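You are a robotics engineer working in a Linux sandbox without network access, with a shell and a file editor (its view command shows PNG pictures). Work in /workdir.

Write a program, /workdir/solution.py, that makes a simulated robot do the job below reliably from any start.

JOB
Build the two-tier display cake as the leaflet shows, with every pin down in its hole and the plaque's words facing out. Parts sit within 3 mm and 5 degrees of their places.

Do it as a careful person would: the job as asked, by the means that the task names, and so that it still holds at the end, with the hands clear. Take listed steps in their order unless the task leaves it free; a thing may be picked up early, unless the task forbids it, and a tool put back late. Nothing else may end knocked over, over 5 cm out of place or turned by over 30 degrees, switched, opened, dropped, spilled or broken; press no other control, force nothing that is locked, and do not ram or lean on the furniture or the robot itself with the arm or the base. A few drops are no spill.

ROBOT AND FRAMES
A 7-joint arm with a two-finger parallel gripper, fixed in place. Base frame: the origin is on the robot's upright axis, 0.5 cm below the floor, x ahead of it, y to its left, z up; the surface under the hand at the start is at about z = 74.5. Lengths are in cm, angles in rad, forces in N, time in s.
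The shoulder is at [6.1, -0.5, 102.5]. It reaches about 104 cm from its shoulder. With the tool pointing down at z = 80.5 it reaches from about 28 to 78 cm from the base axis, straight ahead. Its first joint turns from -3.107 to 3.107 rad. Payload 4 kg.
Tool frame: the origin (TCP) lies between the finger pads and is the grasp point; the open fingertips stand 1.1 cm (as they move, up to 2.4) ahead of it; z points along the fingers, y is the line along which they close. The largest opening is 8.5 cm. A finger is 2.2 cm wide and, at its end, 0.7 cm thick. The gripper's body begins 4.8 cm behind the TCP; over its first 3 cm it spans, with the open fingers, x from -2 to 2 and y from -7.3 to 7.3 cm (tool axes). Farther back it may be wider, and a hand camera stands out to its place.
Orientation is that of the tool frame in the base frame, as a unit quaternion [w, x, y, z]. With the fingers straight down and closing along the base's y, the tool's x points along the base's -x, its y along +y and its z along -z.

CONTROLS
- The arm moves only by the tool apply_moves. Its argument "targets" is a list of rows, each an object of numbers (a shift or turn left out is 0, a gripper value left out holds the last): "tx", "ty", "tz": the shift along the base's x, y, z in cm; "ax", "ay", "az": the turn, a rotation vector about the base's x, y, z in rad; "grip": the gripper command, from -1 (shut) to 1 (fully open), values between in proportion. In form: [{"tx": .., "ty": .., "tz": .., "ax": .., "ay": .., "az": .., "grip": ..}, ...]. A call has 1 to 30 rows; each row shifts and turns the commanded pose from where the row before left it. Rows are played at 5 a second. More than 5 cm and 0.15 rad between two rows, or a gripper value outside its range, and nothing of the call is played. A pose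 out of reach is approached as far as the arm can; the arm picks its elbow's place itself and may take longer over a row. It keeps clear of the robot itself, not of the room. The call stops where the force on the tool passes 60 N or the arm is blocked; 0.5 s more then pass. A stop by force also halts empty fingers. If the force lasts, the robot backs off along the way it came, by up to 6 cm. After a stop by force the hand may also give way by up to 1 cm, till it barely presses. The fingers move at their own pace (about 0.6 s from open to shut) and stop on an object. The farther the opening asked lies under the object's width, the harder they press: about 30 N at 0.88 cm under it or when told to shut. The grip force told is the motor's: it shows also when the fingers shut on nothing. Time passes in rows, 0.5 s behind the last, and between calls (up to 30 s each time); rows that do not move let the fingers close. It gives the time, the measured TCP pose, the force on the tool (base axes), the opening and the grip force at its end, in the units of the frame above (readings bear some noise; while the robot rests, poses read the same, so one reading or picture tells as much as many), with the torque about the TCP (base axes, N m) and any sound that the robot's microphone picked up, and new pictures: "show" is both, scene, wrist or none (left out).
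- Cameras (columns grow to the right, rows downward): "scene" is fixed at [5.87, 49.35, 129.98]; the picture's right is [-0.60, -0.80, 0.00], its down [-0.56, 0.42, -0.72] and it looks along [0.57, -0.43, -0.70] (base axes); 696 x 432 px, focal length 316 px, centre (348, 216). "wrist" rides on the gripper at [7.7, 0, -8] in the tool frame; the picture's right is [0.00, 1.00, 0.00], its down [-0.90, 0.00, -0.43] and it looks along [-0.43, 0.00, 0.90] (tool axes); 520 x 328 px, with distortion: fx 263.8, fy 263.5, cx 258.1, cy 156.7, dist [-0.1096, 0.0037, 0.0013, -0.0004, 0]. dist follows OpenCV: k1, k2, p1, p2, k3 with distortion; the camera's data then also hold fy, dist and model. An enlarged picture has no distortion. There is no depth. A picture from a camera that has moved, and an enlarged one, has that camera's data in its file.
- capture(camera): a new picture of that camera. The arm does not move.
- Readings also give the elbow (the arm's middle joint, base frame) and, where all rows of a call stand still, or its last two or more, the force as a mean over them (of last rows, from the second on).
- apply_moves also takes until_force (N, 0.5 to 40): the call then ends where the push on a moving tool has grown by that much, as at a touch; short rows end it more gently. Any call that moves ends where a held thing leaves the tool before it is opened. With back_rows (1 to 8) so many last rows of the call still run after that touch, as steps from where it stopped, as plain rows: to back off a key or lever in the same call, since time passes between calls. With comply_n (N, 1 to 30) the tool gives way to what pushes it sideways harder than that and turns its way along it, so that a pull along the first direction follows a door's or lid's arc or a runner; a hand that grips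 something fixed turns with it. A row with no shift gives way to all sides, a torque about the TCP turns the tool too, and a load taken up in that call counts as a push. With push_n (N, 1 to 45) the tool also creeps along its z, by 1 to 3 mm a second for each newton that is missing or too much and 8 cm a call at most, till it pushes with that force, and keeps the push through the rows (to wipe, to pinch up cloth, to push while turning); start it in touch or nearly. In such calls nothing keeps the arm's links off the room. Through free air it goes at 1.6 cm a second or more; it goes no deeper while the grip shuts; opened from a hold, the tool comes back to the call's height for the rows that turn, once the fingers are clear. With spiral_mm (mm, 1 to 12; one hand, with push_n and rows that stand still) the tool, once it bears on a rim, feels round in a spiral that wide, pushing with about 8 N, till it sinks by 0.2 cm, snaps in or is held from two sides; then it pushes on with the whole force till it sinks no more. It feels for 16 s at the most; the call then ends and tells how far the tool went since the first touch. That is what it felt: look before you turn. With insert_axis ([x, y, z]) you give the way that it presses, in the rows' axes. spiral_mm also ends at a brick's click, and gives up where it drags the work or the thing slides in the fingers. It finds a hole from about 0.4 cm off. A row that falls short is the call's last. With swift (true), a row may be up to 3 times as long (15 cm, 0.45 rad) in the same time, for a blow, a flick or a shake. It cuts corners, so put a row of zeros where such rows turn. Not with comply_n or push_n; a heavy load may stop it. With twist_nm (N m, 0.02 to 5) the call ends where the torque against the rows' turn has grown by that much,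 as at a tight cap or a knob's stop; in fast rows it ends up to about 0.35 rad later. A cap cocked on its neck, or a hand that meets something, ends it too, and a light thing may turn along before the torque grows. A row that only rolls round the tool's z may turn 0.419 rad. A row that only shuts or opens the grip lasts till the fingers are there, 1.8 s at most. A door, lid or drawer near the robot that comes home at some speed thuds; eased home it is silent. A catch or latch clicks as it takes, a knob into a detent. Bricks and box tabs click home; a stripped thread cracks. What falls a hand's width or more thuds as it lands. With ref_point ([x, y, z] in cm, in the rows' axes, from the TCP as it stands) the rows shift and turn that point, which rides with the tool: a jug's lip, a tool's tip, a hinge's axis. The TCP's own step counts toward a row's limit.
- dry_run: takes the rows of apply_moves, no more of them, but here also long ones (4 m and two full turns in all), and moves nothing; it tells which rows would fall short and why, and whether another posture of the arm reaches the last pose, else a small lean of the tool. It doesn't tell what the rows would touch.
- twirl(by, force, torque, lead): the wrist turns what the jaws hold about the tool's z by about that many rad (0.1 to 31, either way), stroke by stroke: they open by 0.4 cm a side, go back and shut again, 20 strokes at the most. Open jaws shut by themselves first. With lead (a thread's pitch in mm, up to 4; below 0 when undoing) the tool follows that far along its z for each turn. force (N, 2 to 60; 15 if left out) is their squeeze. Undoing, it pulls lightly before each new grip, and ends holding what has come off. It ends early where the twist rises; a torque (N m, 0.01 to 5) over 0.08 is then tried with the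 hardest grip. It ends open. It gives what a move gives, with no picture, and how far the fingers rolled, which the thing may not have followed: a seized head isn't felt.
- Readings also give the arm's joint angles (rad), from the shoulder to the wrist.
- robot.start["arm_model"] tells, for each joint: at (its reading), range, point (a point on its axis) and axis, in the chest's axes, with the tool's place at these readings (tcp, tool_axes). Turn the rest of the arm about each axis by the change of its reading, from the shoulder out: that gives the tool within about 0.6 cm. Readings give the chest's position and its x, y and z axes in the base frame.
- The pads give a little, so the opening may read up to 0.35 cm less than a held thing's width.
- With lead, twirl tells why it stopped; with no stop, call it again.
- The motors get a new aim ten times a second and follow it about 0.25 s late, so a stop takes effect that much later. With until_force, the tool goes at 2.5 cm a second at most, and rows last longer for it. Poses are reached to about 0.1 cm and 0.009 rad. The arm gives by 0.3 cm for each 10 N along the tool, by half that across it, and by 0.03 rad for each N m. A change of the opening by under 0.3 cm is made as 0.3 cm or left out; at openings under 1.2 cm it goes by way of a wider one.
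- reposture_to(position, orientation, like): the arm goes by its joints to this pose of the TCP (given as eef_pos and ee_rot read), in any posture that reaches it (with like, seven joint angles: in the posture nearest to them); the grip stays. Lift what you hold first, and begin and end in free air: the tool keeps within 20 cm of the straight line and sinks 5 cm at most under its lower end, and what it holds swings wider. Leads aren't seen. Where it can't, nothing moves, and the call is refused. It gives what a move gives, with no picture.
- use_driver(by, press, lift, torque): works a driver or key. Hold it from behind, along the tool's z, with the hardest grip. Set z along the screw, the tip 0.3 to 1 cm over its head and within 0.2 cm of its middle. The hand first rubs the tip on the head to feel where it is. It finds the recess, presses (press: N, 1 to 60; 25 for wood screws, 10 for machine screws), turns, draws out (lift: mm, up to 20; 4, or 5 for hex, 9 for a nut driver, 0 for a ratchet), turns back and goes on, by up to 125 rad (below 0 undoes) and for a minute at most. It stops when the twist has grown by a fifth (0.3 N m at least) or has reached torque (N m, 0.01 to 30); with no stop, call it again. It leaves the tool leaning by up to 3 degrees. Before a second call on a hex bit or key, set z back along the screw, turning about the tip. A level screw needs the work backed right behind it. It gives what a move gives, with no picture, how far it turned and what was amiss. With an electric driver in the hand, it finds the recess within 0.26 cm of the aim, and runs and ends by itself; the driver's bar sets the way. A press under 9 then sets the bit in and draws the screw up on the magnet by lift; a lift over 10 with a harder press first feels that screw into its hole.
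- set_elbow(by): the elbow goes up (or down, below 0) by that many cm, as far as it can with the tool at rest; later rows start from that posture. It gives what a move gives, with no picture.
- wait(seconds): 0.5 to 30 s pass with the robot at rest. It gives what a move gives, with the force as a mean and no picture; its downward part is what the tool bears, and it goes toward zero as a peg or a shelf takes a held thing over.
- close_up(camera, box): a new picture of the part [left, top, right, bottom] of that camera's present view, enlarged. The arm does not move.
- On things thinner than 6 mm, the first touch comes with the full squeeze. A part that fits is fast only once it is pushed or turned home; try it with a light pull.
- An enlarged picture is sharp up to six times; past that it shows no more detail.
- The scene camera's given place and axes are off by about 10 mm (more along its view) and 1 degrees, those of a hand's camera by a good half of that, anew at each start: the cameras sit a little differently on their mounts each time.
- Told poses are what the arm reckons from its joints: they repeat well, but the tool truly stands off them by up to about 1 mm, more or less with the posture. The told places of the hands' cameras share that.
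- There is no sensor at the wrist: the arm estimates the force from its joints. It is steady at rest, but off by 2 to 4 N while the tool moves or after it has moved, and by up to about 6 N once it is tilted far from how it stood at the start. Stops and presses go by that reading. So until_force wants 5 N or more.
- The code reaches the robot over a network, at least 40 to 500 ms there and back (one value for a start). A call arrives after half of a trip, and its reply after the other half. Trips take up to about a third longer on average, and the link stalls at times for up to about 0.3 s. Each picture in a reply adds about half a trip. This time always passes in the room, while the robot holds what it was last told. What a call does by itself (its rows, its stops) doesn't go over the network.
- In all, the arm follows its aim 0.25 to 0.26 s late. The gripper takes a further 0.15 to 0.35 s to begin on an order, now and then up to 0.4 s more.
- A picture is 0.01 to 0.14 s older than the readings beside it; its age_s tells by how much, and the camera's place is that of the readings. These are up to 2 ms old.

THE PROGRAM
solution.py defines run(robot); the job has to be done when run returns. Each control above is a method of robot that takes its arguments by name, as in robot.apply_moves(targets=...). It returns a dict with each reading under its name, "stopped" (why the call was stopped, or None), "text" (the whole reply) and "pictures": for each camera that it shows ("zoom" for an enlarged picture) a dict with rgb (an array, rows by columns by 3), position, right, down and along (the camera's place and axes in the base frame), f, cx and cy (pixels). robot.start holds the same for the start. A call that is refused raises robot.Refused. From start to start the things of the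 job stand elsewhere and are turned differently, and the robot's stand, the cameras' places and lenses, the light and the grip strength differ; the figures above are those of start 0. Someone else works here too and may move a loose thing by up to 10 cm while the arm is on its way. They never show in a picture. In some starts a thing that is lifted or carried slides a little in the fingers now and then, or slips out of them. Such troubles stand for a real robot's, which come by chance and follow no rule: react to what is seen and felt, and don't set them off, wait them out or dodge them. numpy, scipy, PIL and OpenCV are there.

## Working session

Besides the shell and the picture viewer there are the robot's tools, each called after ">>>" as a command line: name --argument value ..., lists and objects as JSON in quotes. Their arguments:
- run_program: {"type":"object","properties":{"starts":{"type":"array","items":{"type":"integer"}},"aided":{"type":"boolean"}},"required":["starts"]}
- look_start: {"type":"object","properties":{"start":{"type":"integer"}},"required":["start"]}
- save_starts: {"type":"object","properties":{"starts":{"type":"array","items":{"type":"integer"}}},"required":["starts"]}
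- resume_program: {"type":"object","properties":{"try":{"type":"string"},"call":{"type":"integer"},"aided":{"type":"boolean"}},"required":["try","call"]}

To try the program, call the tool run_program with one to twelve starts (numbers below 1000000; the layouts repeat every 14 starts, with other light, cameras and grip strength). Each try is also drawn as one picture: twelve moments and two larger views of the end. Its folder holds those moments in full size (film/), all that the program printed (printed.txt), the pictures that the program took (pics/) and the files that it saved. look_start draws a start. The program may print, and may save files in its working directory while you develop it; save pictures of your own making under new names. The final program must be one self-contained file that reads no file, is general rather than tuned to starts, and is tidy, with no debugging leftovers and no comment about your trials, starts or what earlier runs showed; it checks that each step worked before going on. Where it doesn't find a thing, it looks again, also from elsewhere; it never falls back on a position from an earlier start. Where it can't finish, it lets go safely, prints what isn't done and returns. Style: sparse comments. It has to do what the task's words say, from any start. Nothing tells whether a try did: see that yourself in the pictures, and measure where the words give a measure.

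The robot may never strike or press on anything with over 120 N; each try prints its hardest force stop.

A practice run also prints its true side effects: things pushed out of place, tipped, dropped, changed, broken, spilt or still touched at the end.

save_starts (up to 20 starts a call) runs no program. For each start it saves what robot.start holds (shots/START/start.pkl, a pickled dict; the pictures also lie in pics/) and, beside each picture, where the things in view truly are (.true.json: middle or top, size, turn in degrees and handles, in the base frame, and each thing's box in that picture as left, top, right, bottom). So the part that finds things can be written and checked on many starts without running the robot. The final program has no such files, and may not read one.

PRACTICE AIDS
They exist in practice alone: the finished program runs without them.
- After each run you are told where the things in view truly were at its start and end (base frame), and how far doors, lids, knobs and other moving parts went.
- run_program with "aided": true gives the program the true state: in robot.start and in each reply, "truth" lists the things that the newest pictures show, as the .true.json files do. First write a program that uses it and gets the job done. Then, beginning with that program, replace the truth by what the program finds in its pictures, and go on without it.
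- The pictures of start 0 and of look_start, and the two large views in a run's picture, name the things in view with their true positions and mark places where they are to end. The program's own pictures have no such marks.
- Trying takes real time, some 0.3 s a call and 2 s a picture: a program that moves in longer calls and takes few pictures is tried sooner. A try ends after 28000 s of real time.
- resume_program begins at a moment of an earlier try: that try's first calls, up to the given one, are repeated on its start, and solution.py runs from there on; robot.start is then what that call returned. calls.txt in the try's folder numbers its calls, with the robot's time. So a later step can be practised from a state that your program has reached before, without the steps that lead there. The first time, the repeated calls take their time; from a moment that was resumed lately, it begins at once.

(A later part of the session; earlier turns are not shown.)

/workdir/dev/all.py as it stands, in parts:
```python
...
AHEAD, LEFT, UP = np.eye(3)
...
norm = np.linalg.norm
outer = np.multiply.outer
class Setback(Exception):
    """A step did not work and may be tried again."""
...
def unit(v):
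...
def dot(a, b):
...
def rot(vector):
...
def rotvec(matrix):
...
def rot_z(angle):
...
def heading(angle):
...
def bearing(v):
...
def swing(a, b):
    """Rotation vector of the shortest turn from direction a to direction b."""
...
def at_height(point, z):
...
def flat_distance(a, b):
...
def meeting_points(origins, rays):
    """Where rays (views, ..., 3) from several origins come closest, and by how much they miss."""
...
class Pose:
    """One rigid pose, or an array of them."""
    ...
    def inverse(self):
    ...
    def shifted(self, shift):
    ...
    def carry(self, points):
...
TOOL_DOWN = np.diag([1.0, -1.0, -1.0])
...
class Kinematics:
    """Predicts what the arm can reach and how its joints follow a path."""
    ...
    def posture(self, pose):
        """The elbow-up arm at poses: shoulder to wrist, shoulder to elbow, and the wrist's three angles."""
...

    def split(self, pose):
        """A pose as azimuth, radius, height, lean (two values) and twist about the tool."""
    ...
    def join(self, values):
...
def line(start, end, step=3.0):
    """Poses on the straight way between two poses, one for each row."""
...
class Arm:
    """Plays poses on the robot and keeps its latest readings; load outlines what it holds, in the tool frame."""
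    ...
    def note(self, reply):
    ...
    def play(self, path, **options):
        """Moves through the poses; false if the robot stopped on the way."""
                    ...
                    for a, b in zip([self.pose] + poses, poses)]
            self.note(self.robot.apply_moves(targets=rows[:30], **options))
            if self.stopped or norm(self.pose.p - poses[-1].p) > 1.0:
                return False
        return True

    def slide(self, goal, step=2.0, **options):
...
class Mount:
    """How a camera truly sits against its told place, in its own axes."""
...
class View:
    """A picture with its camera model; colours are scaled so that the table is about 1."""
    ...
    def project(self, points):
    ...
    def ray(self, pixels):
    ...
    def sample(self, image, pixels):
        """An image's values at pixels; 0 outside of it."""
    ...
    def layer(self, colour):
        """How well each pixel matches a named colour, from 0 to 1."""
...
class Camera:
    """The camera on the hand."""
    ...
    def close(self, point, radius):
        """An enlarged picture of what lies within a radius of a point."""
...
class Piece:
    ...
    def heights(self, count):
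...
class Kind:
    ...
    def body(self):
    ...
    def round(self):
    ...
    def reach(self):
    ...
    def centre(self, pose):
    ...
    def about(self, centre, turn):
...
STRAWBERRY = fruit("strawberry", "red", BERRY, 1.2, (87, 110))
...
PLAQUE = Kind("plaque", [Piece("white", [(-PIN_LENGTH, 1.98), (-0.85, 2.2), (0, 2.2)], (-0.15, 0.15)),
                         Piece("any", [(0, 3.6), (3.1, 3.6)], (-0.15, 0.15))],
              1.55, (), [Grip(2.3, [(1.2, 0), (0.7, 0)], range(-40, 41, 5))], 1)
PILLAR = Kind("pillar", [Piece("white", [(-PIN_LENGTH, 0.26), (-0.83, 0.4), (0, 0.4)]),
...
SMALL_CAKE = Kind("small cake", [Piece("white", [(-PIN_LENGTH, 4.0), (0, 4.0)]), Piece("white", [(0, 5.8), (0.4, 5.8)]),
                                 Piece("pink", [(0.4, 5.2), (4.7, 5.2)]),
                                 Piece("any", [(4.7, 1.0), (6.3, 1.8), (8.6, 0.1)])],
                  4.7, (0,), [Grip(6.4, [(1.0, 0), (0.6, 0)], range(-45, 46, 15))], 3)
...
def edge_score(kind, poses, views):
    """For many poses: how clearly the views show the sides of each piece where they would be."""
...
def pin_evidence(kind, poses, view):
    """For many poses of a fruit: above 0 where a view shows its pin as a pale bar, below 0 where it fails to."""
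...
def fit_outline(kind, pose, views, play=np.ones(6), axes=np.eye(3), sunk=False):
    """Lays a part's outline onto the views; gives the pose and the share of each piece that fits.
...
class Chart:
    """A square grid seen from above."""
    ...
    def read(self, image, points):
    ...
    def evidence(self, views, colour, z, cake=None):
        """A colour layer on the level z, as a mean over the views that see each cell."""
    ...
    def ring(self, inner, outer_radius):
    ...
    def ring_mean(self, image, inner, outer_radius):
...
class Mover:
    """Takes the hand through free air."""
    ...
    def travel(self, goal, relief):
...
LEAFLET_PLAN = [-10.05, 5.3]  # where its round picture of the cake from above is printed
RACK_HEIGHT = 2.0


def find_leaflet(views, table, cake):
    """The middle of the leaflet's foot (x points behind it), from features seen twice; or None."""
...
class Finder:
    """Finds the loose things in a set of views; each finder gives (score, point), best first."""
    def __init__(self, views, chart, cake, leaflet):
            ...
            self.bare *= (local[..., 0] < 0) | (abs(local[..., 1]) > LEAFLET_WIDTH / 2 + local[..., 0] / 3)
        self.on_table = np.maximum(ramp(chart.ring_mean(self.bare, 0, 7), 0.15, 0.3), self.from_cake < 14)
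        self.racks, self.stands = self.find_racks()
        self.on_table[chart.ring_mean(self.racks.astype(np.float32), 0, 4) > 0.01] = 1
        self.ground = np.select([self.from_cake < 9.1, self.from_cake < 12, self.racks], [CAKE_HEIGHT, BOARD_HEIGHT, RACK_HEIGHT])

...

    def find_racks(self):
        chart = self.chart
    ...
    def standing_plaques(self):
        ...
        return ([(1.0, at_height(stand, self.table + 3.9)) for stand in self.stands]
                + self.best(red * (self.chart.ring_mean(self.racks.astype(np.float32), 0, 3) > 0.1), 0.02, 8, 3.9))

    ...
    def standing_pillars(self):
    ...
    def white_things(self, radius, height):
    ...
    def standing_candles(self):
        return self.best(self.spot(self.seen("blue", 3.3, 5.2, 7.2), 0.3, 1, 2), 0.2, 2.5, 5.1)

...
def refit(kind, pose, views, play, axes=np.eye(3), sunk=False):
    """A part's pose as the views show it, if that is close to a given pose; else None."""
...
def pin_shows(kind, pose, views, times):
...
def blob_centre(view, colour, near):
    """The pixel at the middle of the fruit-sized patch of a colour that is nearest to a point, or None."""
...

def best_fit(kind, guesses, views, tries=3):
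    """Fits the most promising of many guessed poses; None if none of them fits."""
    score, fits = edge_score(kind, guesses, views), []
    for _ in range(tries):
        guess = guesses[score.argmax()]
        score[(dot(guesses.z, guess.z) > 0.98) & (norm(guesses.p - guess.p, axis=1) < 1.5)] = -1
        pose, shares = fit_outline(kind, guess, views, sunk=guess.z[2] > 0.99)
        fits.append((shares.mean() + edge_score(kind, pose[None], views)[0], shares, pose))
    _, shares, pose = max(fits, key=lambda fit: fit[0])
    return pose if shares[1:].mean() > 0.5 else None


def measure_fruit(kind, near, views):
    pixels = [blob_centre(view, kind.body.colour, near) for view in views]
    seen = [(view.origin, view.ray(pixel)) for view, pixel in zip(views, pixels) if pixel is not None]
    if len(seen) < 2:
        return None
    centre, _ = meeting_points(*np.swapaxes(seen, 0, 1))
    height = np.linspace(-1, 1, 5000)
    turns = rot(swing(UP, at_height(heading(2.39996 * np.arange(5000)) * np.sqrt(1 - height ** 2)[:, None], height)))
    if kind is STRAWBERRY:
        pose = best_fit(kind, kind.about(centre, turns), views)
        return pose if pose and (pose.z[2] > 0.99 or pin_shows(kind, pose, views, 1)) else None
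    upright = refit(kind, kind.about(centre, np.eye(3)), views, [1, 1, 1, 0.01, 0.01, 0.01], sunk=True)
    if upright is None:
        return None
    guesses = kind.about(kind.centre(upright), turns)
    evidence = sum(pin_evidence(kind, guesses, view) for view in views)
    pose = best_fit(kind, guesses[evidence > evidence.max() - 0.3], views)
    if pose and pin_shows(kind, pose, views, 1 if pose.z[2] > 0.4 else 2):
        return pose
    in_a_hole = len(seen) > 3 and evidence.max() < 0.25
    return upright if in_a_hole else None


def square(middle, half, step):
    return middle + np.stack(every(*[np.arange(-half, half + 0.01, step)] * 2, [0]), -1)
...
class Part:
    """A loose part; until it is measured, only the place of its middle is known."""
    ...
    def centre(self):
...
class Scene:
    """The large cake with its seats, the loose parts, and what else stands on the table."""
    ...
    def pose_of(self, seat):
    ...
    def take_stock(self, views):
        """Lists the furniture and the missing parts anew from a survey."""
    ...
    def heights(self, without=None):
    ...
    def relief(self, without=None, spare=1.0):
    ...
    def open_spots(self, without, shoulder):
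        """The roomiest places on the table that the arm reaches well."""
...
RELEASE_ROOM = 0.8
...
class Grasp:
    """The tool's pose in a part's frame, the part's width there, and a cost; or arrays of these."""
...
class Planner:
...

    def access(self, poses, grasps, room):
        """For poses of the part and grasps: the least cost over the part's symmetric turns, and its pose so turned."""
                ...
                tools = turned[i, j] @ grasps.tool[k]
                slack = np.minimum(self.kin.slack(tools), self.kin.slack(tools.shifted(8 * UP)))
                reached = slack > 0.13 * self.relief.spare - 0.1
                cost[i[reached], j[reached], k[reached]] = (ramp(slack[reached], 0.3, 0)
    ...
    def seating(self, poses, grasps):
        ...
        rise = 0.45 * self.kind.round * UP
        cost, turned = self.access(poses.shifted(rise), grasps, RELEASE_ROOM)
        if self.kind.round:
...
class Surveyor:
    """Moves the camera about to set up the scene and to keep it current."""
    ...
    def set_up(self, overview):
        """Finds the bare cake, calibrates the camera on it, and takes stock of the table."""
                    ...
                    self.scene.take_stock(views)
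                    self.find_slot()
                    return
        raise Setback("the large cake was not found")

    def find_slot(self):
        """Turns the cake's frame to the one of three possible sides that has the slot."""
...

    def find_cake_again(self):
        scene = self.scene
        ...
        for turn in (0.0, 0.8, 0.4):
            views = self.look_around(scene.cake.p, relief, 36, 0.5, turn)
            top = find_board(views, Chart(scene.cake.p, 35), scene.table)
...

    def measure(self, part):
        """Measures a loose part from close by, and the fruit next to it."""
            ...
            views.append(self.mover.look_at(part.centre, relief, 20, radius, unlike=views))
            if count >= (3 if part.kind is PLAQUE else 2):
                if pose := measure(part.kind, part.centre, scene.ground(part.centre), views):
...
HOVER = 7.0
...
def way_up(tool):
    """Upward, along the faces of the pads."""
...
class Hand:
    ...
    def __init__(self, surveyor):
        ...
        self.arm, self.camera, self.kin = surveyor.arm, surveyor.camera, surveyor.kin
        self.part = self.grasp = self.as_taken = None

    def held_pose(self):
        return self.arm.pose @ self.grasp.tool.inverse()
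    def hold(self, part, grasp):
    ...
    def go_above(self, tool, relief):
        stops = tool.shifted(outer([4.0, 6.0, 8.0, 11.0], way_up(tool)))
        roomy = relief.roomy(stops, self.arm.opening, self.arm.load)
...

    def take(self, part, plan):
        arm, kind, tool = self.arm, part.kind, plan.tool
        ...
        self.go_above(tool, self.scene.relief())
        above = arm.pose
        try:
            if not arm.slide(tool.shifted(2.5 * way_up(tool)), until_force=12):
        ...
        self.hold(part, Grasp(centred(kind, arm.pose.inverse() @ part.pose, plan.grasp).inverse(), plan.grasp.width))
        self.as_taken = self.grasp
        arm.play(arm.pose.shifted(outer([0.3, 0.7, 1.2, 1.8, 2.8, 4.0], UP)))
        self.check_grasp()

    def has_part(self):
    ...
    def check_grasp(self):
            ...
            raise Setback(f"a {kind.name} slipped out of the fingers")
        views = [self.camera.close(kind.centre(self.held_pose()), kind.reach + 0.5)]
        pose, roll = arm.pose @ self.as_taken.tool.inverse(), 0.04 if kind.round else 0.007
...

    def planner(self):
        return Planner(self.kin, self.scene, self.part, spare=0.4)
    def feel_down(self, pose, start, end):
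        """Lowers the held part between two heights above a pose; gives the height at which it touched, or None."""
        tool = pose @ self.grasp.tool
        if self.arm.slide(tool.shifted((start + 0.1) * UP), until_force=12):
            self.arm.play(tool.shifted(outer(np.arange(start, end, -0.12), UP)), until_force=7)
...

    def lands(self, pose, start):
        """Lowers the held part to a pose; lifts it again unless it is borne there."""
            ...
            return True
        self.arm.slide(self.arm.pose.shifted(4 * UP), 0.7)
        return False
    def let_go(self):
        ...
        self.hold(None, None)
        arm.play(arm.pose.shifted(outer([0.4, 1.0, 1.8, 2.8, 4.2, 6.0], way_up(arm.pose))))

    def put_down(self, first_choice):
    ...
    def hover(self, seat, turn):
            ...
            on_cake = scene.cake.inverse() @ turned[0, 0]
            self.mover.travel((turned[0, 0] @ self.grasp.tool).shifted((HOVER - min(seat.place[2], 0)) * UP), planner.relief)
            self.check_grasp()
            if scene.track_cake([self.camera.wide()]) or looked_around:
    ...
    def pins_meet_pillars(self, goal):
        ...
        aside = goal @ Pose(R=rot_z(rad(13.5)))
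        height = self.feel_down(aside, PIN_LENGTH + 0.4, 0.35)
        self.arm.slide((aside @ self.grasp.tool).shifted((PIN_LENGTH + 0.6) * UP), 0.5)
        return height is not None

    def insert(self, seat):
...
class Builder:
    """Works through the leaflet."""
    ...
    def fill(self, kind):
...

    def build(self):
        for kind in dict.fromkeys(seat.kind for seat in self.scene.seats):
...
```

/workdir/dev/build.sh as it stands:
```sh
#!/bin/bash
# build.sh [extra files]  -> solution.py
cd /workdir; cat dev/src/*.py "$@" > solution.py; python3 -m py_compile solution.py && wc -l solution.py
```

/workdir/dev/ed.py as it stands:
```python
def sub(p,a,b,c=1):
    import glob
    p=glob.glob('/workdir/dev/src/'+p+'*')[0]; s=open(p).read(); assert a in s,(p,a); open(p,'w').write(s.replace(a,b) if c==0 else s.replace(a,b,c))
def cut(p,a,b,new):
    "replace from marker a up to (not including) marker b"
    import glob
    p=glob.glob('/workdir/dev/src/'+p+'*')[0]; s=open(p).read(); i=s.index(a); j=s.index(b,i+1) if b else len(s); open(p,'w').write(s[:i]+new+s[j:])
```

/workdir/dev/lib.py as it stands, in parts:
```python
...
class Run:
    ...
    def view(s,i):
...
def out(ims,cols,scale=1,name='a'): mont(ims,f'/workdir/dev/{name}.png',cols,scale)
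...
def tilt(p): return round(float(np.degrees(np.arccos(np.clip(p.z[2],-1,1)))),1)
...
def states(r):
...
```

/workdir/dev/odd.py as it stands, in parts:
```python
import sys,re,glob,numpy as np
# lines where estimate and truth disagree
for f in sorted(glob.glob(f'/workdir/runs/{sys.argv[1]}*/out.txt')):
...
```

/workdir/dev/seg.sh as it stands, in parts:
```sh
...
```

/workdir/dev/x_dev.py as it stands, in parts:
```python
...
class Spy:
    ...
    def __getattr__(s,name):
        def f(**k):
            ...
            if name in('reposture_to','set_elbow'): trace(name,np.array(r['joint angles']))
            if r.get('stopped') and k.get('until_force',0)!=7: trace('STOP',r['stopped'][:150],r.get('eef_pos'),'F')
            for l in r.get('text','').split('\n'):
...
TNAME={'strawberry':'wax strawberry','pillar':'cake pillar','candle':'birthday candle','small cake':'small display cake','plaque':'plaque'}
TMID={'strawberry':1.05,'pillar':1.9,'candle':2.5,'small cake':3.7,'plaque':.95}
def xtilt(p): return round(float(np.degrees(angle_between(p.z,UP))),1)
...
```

View /workdir/dev/a.png

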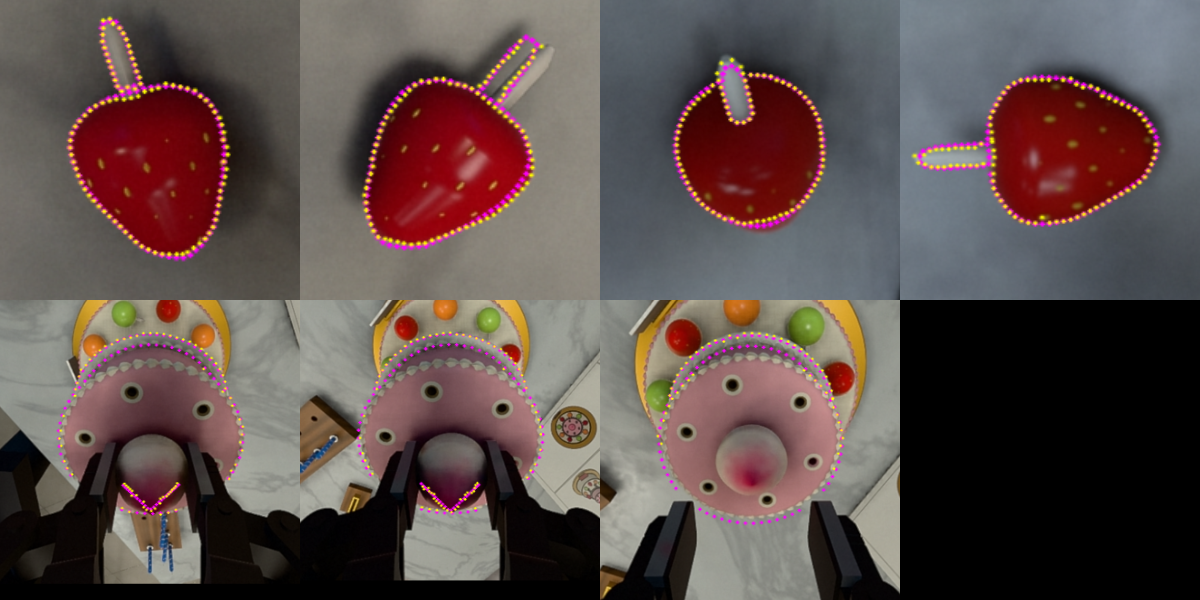

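```bash
cd /workdir && dev/seg.sh 017/30 466 479 'meas|plan|grip|hand'; dev/seg.sh 017/30 310 319; cat > dev/t_slide.py <<'E'
from lib import *
# true place of the held thing in the tool frame at consecutive in-hand pictures
TN={'small cake':'small display'}
for d in sorted(glob.glob(f'/workdir/runs/{sys.argv[1]}*')):
    r=Run(os.path.basename(d)); S=states(r); last=None
    for s in S:
        if s['tag']=='plan': last=None
        if s['tag']=='in hand':
            k=s['part'][0][0]; tool=Pose(*s['arm'][0]); T=[t for t in r.L[s['pic']][5] or [] if TN.get(k,k) in t['name'] and norm(t['centre']-tool.p)<6]
            if not T: continue
            t=min(T,key=lambda t:norm(t['centre']-tool.p)); c=(t['centre']-tool.p)@tool.R
            if last is not None and norm(c-last)>.2: print(d[-7:],s['n'],k,c-last,'tilt',t['tilt'],tilt(Pose(*s['part'][0][1])))
            last=c
E
python3 dev/t_slide.py 01[567]
```

```text
[469 p160] measured small cake [59.05 28.06 79.59] tilt .1 <true [-.05 .04 .11] tilt 0> 2
[469 p160] plan cost .00 lean 0 gamma -0 skew 0 gc .00 room 1.3 seat [. . 5.] 1.0
[475 p161] gripped 3.44 3.5 [.04 -.01 .05]
[477 p162] in hand small cake [59.02 27.94 83.61] tilt .1 <true [-.12 .06 -.01] tilt 1> [.05 .03 -.01] [.02 .03 -.04]
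[479 p163] in hand small cake [42.78 46.77 98.12] tilt .3 <true [-.08 .04 .38] tilt 0> None None
[310 p103] measured orange [18.03 76.15 75.] tilt 146.2 <true [-.04 .03 .04] tilt 144> 2
[310 p103] plan cost 8.57 lean 26 gamma -172 skew 0 gc .33 room 1.3 HOP [11.11 57.36 75.5] tilt 111.0 1.0
[314 p104] last look [.07 .09 .04]
[316 p104] gripped 2.64 2.7 [.04 .05 .]
[317 p104] STOP stopped in row 6: the held thing left the tool; the commanded pose is now the measured one [18.37, 75.56, 80.63] F[-.2 .6 .7]
[318 p104] SETBACK a orange slipped out of the fingers
start28 154 strawberry [-0.33  0.05 -0.32] tilt 2 0.5
start28 178 strawberry [-0.35 -0.03 -0.14] tilt 87 86.9
start28 253 green melon ball [-0.11  0.04 -0.21] tilt 3 0.0
start28 444 orange melon ball [-0.16  0.1  -0.27] tilt 2 0.8
start30 479 small cake [ 0.07  0.   -0.38] tilt 0 0.3
```

```bash
cd /workdir && for n in 154 178 253 444; do dev/seg.sh 017/28 $((n-3)) $((n+3)) 'hand|felt|STOP'; done
```

```text
[151 p52] in hand strawberry [73.08 -21.69 78.94] tilt 110.5 <true [. .02 .01] tilt 110> [. .02 .02] [-.12 .1 .28]
[154 p53] in hand strawberry [45.12 21.56 90.01] tilt .5 <true [-.02 .04 .04] tilt 2> [-.3 .02 -.25] [-.01 -.14 .24]
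[157 p54] felt [-.06 -. .51] True F[.4 1.8 1.3]
[176 p59] felt [-.01 .02 -.28] False F[-2.3 -2.3 7.7]
[178 p60] in hand strawberry [25.58 64.89 78.63] tilt 86.9 <true [-.11 .04 -.02] tilt 87> [-.13 .03 -.17] [.02 -.29 .11]
[181 p60] felt [.04 .1 -.17] True F[-1.3 1.3 1.7]
[250 p81] in hand green [25.75 64.96 78.9] tilt 63.4 <true [.06 .05 .05] tilt 61> [-.04 .02 .] [-.08 .04 .06]
[253 p82] in hand green [50.04 29.34 90.01] tilt .0 <true [-.14 .06 -.06] tilt 3> [-.22 .02 -.16] [-.04 .02 -.01]
[256 p83] felt [. -.02 .4] True F[.3 .9 2.1]
[441 p142] in hand orange [26.94 40.6 78.86] tilt 62.6 <true [-.09 -.01 .1] tilt 61> [-.03 .02 .07] [-.5 -.07 .49]
[444 p143] in hand orange [58.56 25.81 89.96] tilt .8 <true [-.06 -.11 -.01] tilt 2> [-.21 .02 -.21] [-.23 .06 .16]
[447 p144] felt [. .07 .28] True F[-2. .3 3.3]
```

```bash
cd /workdir
cd dev && python3 - <<'E'
from ed import *
cut('74_','def best_fit(','def square(','''def best_fit(kind, guesses, views, tries=3):
    """Fits the most promising of many guessed poses; None if none of them fits."""
    def merit(poses):
        return edge_score(kind, poses, views) + sum(pin_evidence(kind, poses, view) / 3 for view in views if kind.round)

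    score, fits = merit(guesses), []
    for _ in range(tries):
        guess = guesses[score.argmax()]
        score[(dot(guesses.z, guess.z) > 0.99) & (norm(guesses.p - guess.p, axis=1) < 1.0)] = -9
        pose, shares = fit_outline(kind, guess, views, sunk=guess.z[2] > 0.99)
        fits.append((shares.mean() + merit(pose[None])[0], shares, pose))
    _, shares, pose = max(fits, key=lambda fit: fit[0])
    return pose if shares[1:].mean() > 0.5 else None


def measure_fruit(kind, near, views):
    pixels = [blob_centre(view, kind.body.colour, near) for view in views]
    seen = [(view.origin, view.ray(pixel)) for view, pixel in zip(views, pixels) if pixel is not None]
    if len(seen) < 2:
        return None
    pose = kind.about(meeting_points(*np.swapaxes(seen, 0, 1))[0], np.eye(3))
    height = np.linspace(-1, 1, 5000)
    turns = rot(swing(UP, at_height(heading(2.39996 * np.arange(5000)) * np.sqrt(1 - height ** 2)[:, None], height)))
    for tries in (1, 3):
        pose = pose and best_fit(kind, kind.about(kind.centre(pose), turns), views, tries)
    if pose is None or pin_shows(kind, pose, views, 1 if pose.z[2] > 0.43 or kind is STRAWBERRY else 2):
        return pose
    if len(seen) > 3 and not pin_shows(kind, pose, views, 1):  # a pin that shows from no side is in a hole
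        return refit(kind, kind.about(kind.centre(pose), np.eye(3)), views, [1, 1, 1, 0.01, 0.01, 0.01], sunk=True)
    return None


''')
sub('20_','''    def split(self, pose):''','''    def drawn_in(self, pose):
        """Poses, moved toward the robot if they lie beyond its reach."""
        span = self.posture(pose)[0]
        most = np.sqrt(np.maximum((self.upper + self.fore - 0.7) ** 2 - span[..., 2:] ** 2, 1))
        level = at_height(span, 0)
        return pose.shifted(-unit(level) * np.maximum(norm(level, axis=-1, keepdims=True) - most, 0))

    def split(self, pose):''')
sub('80_','def access(self, poses, grasps, room):','def access(self, poses, grasps, room, lift=2.5):')
sub('80_','''                slack = np.minimum(self.kin.slack(tools), self.kin.slack(tools.shifted(8 * UP)))
''','''                way = tools, tools.shifted(lift * UP), self.kin.drawn_in(tools.shifted((lift + 5) * UP), 1.5)
                slack = np.min([self.kin.slack(stop) for stop in way], 0)
''')
sub('20_','def drawn_in(self, pose):','def drawn_in(self, pose, margin=0.7):')
sub('20_','self.fore - 0.7) ** 2','self.fore - margin) ** 2')
sub('80_','self.access(poses.shifted(rise), grasps, RELEASE_ROOM)','self.access(poses.shifted(rise), grasps, RELEASE_ROOM, 7.5 if self.kind is PLAQUE else 2.5)')
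sub('40_','range(-40, 41, 5))], 1)','range(-39, 40, 3))], 1)')
sub('90_','stops = tool.shifted(outer([4.0, 6.0, 8.0, 11.0], way_up(tool)))','stops = self.kin.drawn_in(tool.shifted(outer([4.0, 6.0, 8.0, 11.0], way_up(tool))))')
sub('90_','''        arm.play(arm.pose.shifted(outer([0.3, 0.7, 1.2, 1.8, 2.8, 4.0], UP)))
''','''        self.rise([0.3, 0.7, 1.2, 1.8, 2.8, 4.0], UP)
''')
sub('90_','arm.play(arm.pose.shifted(outer([0.4, 1.0, 1.8, 2.8, 4.2, 6.0], way_up(arm.pose))))','self.rise([0.4, 1.0, 1.8, 2.8, 4.2, 6.0], way_up(arm.pose))')
sub('90_','self.arm.slide(self.arm.pose.shifted(4 * UP), 0.7)','self.rise([0.6, 1.2, 2.0, 3.0, 4.0], UP)')
sub('90_','''    def take(self''','''    def rise(self, heights, way):
        self.arm.play(self.kin.drawn_in(self.arm.pose.shifted(outer(heights, way)), 0.4))

    def take(self''')
sub('90_','''            self.mover.travel((turned[0, 0] @ self.grasp.tool).shifted((HOVER - min(seat.place[2], 0)) * UP), planner.relief)
''','''            above = (turned[0, 0] @ self.grasp.tool).shifted((HOVER - min(seat.place[2], 0)) * UP)
            self.mover.travel(self.kin.drawn_in(above), planner.relief)
''')
cut('90_','        tool = pose @ self.grasp.tool\n        if self.arm.slide(','    def lands(','''        arm, tool = self.arm, pose @ self.grasp.tool
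        above = tool.shifted(max(arm.pose.p[2] - tool.p[2] - 4.5, start + 1) * UP)
        if arm.play([*line(arm.pose, above, 2), *line(above, tool.shifted((start + 0.1) * UP), 2)], until_force=12):
            arm.play(tool.shifted(outer(np.arange(start, end, -0.12), UP)), until_force=6)
        trace("felt", arm.pose.p - tool.p, bool(arm.stopped), "F")
        height = arm.pose.p[2] - tool.p[2]
        if not arm.stopped and height > end + 0.35:
            arm.slide(arm.pose.shifted((height - end) * UP))
            return height + 0.1
        return height if arm.stopped else None

''')
sub('90_','PIN_LENGTH + 0.4, 0.35)','PIN_LENGTH + 0.4, 0.2)')
sub('90_','        return height is not None\n','        return height is not None and height > 0.5\n')
cut('90_','        views = [self.camera.close(kind.centre(self.held_pose())','    def planner(','''        view = self.camera.close(kind.centre(self.held_pose()), kind.reach + 0.5)
        pose, roll = arm.pose @ self.as_taken.tool.inverse(), 0.04 if kind.round else 0.007
        slide = 0.3 if kind is SMALL_CAKE else 0.07
        starts = (pose.shifted(arm.pose.R @ shift) for shift in 0.5 * np.array([0 * UP, -UP, UP, -AHEAD, AHEAD]))
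        fits = (refit(kind, start, [view], [slide, 0.04, slide, roll, 0.012, roll], arm.pose.R) for start in starts)
        seen = next(filter(None, fits), None)
        trace("in hand", Part(kind, seen or pose), seen and (kind.centre(seen) - kind.centre(pose)) @ arm.pose.R, seen and np.degrees(rotvec(seen.R @ pose.R.T) @ arm.pose.R))
        if seen:
            self.hold(self.part, Grasp(seen.inverse() @ arm.pose, self.grasp.width))
        self.pin_seen |= not kind.round or pin_evidence(kind, self.held_pose()[None], view)[0] > 0.05

''')
sub('90_','        self.as_taken = self.grasp\n','        self.as_taken, self.pin_seen = self.grasp, False\n')
sub('90_','        self.part = self.grasp = self.as_taken = None\n','        self.part = self.grasp = self.as_taken = None\n        self.pin_seen = False\n')
sub('90_','''            above = arm.pose
            goal = goal''','''            if not self.pin_seen:
                raise Setback(f"the pin of a {kind.name} does not point down")
            above = arm.pose
            goal = goal''')
sub('72_','''self.from_cake < 14)
''','''self.from_cake < 14)
        self.on_table *= self.table_top()
''')
sub('72_','''    def find_racks(self):''','''    def table_top(self):
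        """The convex area of all bare surface that joins up with the cake, and a little more."""
        chart = self.chart
        wide = cv2.morphologyEx((chart.ring_mean(self.bare, 0, 1.5) > 0.4).astype(np.uint8), cv2.MORPH_OPEN, chart.ring(0, 2))
        labels = cv2.connectedComponents(wide | (self.from_cake < 20))[1]
        hull = cv2.convexHull(np.argwhere(labels == chart.read(labels, self.cake))[:, ::-1].astype(np.int32))
        return cv2.dilate(cv2.fillConvexPoly(np.zeros_like(wide), hull, 1), chart.ring(0, 2))

    def find_racks(self):''')
sub('72_','''        self.on_table[chart.ring_mean(self.racks.astype(np.float32), 0, 4) > 0.01] = 1
''','''        self.near_rack = chart.ring_mean(self.racks.astype(np.float32), 0, 3) > 0.05
        self.on_table[self.near_rack] = 1
''')
sub('72_','red * (self.chart.ring_mean(self.racks.astype(np.float32), 0, 3) > 0.1)','red * self.near_rack')
sub('72_','0.3, 1, 2), 0.2, 2.5, 5.1)','0.3, 1, 2) * self.near_rack, 0.12, 2.5, 5.1)')
E
sed -i "s/k.get('until_force',0)!=7/(k.get('until_force',0)!=6 or 'left' in r['stopped'])/; s/'candle':2.5/'candle':2.15/; s/'strawberry':1.05/'strawberry':.95/" x_dev.py
cat > t_find.py <<'E'
from lib import *
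TN={'strawberry':'wax strawberry','small cake':'small display'}
ims=[]
for d in sorted(sum([glob.glob(f'/workdir/runs/{a}*') for a in sys.argv[1:]],[])):
    r=Run(os.path.basename(d))
    if len(r.L)<16 or not hasattr(r,'cake'): continue
    V=[r.view(i) for i in range(2,16)][:int(os.environ.get('N',14))]; sc=Scene(r.cake,find_leaflet(V,r.table,r.cake.p)); sc.take_stock(V)
    T={t['name']+str(np.round(t['centre'][:2])):t for v in V for t in v.truth or [] if 'large' not in t['name']}
    miss=[(t['name'][:9],t['centre']) for t in T.values() if not any(TN.get(p.kind.name,p.kind.name) in t['name'] and flat_distance(p.centre,np.array(t['centre']))<1.3 for p in sc.loose)]
    f=Finder(V,sc.chart,r.cake.p,sc.leaflet)
    print(d[-11:],len(sc.loose),miss,np.array([s for s,_ in f.standing_candles()])[3:8])
    l=sc.chart.evidence(V,'light',r.table,r.cake.p); ims.append(np.clip(np.dstack([l*150,l*150,l*100+f.on_table*100]),0,255).astype(np.uint8))
out(ims,5,.4)
E
cd .. && python3 dev/t_pin.py m 017/28 017/30 017/33; N=10 python3 dev/t_find.py 013 014
```

```text
017/28 410 gre 61.0 61.3 61 [0.17 0.44]
017/28 433 ora 62.8 62.7 61 [0.58 0.08]
017/28 471 ora 61.7 60.1 61 [0.   0.22]
017/28 491 ora 61.7 61.6 60 [0.   0.52]

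017/30 210 gre 67.6 None 1 [-0.01 -0.01]
017/30 230 gre 61.3 61.3 60 [0.17 0.5 ]
017/30 248 gre 61.9 62.0 61 [0.   0.41]
017/30 268 ora 61.2 61.2 60 [0.   0.56]
017/30 289 ora 62.0 62.1 60 [0.05 0.59]
017/30 358 ora 61.3 61.4 60 [0.19 0.  ]

017/33 148 str 116.6 116.4 111 [0.77 0.49]
017/33 166 str 110.7 110.7 110 [0.72 0.17]
017/33 470 ora 59.5 59.4 60 [0.   0.27]

013_start28 20 [] [0.72 0.68 0.64]
013_start29 20 [('cake pill', [7.9, -63.8, 74.9]), ('wax fruit', [57.6, -12.2, 75.0]), ('candle st', [18.4, -52.3, 75.0]), ('mandarin', [84.7, 26.9, 75.9])] [0.61 0.59 0.56]
013_start31 20 [] [0.44 0.4  0.37]
013_start32 20 [] [0.39 0.38 0.32]
013_start33 20 [] [0.39 0.38 0.29]
013_start34 20 [] [0.6  0.59 0.57]
013_start35 20 [] [0.25 0.24 0.19]
013_start36 20 [] [0.75 0.73 0.71]
013_start37 20 [('cake pill', [32.3, -6.3, 77.8])] [0.61 0.53 0.47]
013_start38 20 [] [0.5  0.47 0.32]
013_start39 20 [] [0.53 0.47 0.36]
014_start40 20 [] [0.6  0.58 0.58]
014_start41 20 [] [0.57 0.53 0.47]
```

```bash
cd /workdir && python3 dev/t_find.py 013_start29 013_start37 013_start35 013_start32 017_start30 && python3 - <<'E'
import sys; sys.path.insert(0,'dev')
from lib import *
for n in ('013_start29','013_start37'):
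    r=Run(n); V=[r.view(i) for i in range(2,16)]; f=Finder(V,Chart(r.cake.p,72),r.cake.p,None); print(r.cake.p,[(round(float(s),2),p[:2]) for s,p in f.standing_pillars()[:5]],'|',[(round(float(s),2),p[:2]) for s,p in f.white_things(.6,1.)[:6]])
E
```

```text
013_start29 20 [('cake pill', [7.9, -63.8, 74.9]), ('wax fruit', [57.6, -12.2, 75.0]), ('candle st', [18.4, -52.3, 75.0]), ('mandarin', [84.7, 26.9, 75.9])] [0.6  0.58 0.56]
013_start32 20 [] [0.44 0.44 0.32]
013_start35 20 [] [0.27 0.25 0.24]
013_start37 20 [] [0.63 0.61 0.49 0.14]
017_start30 20 [('small dis', [59.0, 28.1, 78.7])] [0.65 0.58 0.57]
[ 45.14 -36.42  81.64] [(0.49, array([  8.64, -67.42])), (0.48, array([ 15.39, -73.92])), (0.22, array([ 93.64, -77.67])), (0.21, array([100.14, -44.92])), (0.19, array([116.39, -38.42]))] | [(0.42, array([105.64, -50.17])), (0.38, array([111.39, -45.67])), (0.3, array([107.39, -45.92])), (0.29, array([  7.39, -64.42])), (0.28, array([ 99.14, -59.42])), (0.27, array([ 50.14, -40.17]))]
[53.32 15.93 82.39] [(0.75, array([38.07,  5.93])), (0.59, array([32.07, 13.93])), (0.34, array([32.57, -6.07])), (0.21, array([97.07, 43.18])), (0.21, array([90.82, 14.93]))] | [(0.5, array([96.07, 73.93])), (0.49, array([97.82, 59.68])), (0.36, array([ 29.82, -56.07])), (0.35, array([ 49.32, -21.07])), (0.31, array([104.07,  48.68])), (0.3, array([50.07, 21.18]))]
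```

View /workdir/dev/a.png

```text
The path /workdir/dev/a.png does not exist. Please provide a valid path.
```

```bash
cd /workdir/dev && python3 - <<'E'
from ed import *
sub('72_','self.on_table *= self.table_top()','self.on_table *= self.table_top() * (norm(chart.points, axis=-1) < FARTHEST_PART)')
sub('72_','RACK_HEIGHT = 2.0\n','RACK_HEIGHT = 2.0\nFARTHEST_PART = 100.0\n')
sub('85_','if count >= (3 if part.kind is PLAQUE else 2):','if count >= (3 if part.kind is PLAQUE or part.kind.round else 2):')
sub('85_','''    def measure(self, part):''','''    def inspect(self):
        """Looks at the cake from all sides and marks as empty each seat that does not show its part's colour."""
        scene = self.scene
        views = self.find_cake_again(slope=0.9)
        for seat in scene.seats:
            body = seat.kind.body
            if seat.filled and body.tinted:
                axis = scene.pose_of(seat).carry(outer(body.heights(4), UP))
                seat.filled = max(view.sample(view.layer(body.colour), view.project(axis)).mean() for view in views) > 0.4
                trace("inspect", seat.kind.name, np.array([view.sample(view.layer(body.colour), view.project(axis)).mean() for view in views]))

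    def measure(self, part):''')
sub('85_','def find_cake_again(self):','def find_cake_again(self, slope=0.5):')
sub('85_','relief, 36, 0.5, turn)','relief, 36, slope, turn)')
sub('85_','''                    self.find_slot()
                return
        raise Setback("the large cake was not found again")''','''                    self.find_slot()
                return views
        raise Setback("the large cake was not found again")''')
cut('90_','    def build(self):',None,'''    def undone(self):
        return [seat for seat in self.scene.seats if not seat.filled]

    def build(self):
        for _ in range(3):
            for kind in dict.fromkeys(seat.kind for seat in self.undone()):
                self.fill(kind)
            self.surveyor.inspect()
            if not self.undone():
                return

    def withdraw(self):
        """Sets down whatever is still held and takes the hand away from the cake."""
        hand, scene = self.hand, self.scene
        with suppress(Setback):
            if hand.has_part():
                hand.put_down(hand.part.pose)
        for spot in scene.open_spots(None, hand.kin.shoulder):
            with suppress(Setback):
                above = Pose(spot + 24 * UP, rot_z(bearing(spot - hand.kin.shoulder)) @ TOOL_DOWN)
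                hand.mover.travel(hand.kin.drawn_in(above), scene.relief())
                if hand.has_part():
                    hand.arm.slide(Pose(spot, above.R), 0.4, until_force=6)
                    hand.let_go()
                return


def run(robot):
    arm = Arm(robot)
    surveyor = Surveyor(Mover(arm, Camera(robot, arm), Kinematics(robot.start)))
    try:
        surveyor.set_up(View(robot.start["pictures"]["scene"], Mount()))
    except Setback as error:
        return print(f"Nothing is done: {error}.")
    trace("scene", surveyor)
    builder = Builder(surveyor)
    try:
        builder.build()
    except Setback as error:
        print(f"Stopped: {error}.")
    finally:
        builder.withdraw()
    missing = ", ".join(seat.kind.name for seat in builder.undone())
    print(f"Not in place: {missing}." if missing else "The cake is built.")
''')
sub('20_','''            self.note(self.robot.apply_moves(targets=rows[:30], **options))
''','''            try:
                self.note(self.robot.apply_moves(targets=rows[:30], **options))
            except self.robot.Refused as refusal:
                raise Setback(f"a move was refused ({refusal})") from refusal
''')
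E
cd .. && dev/build.sh dev/x_dev.py
```

```text
2054 solution.py
```

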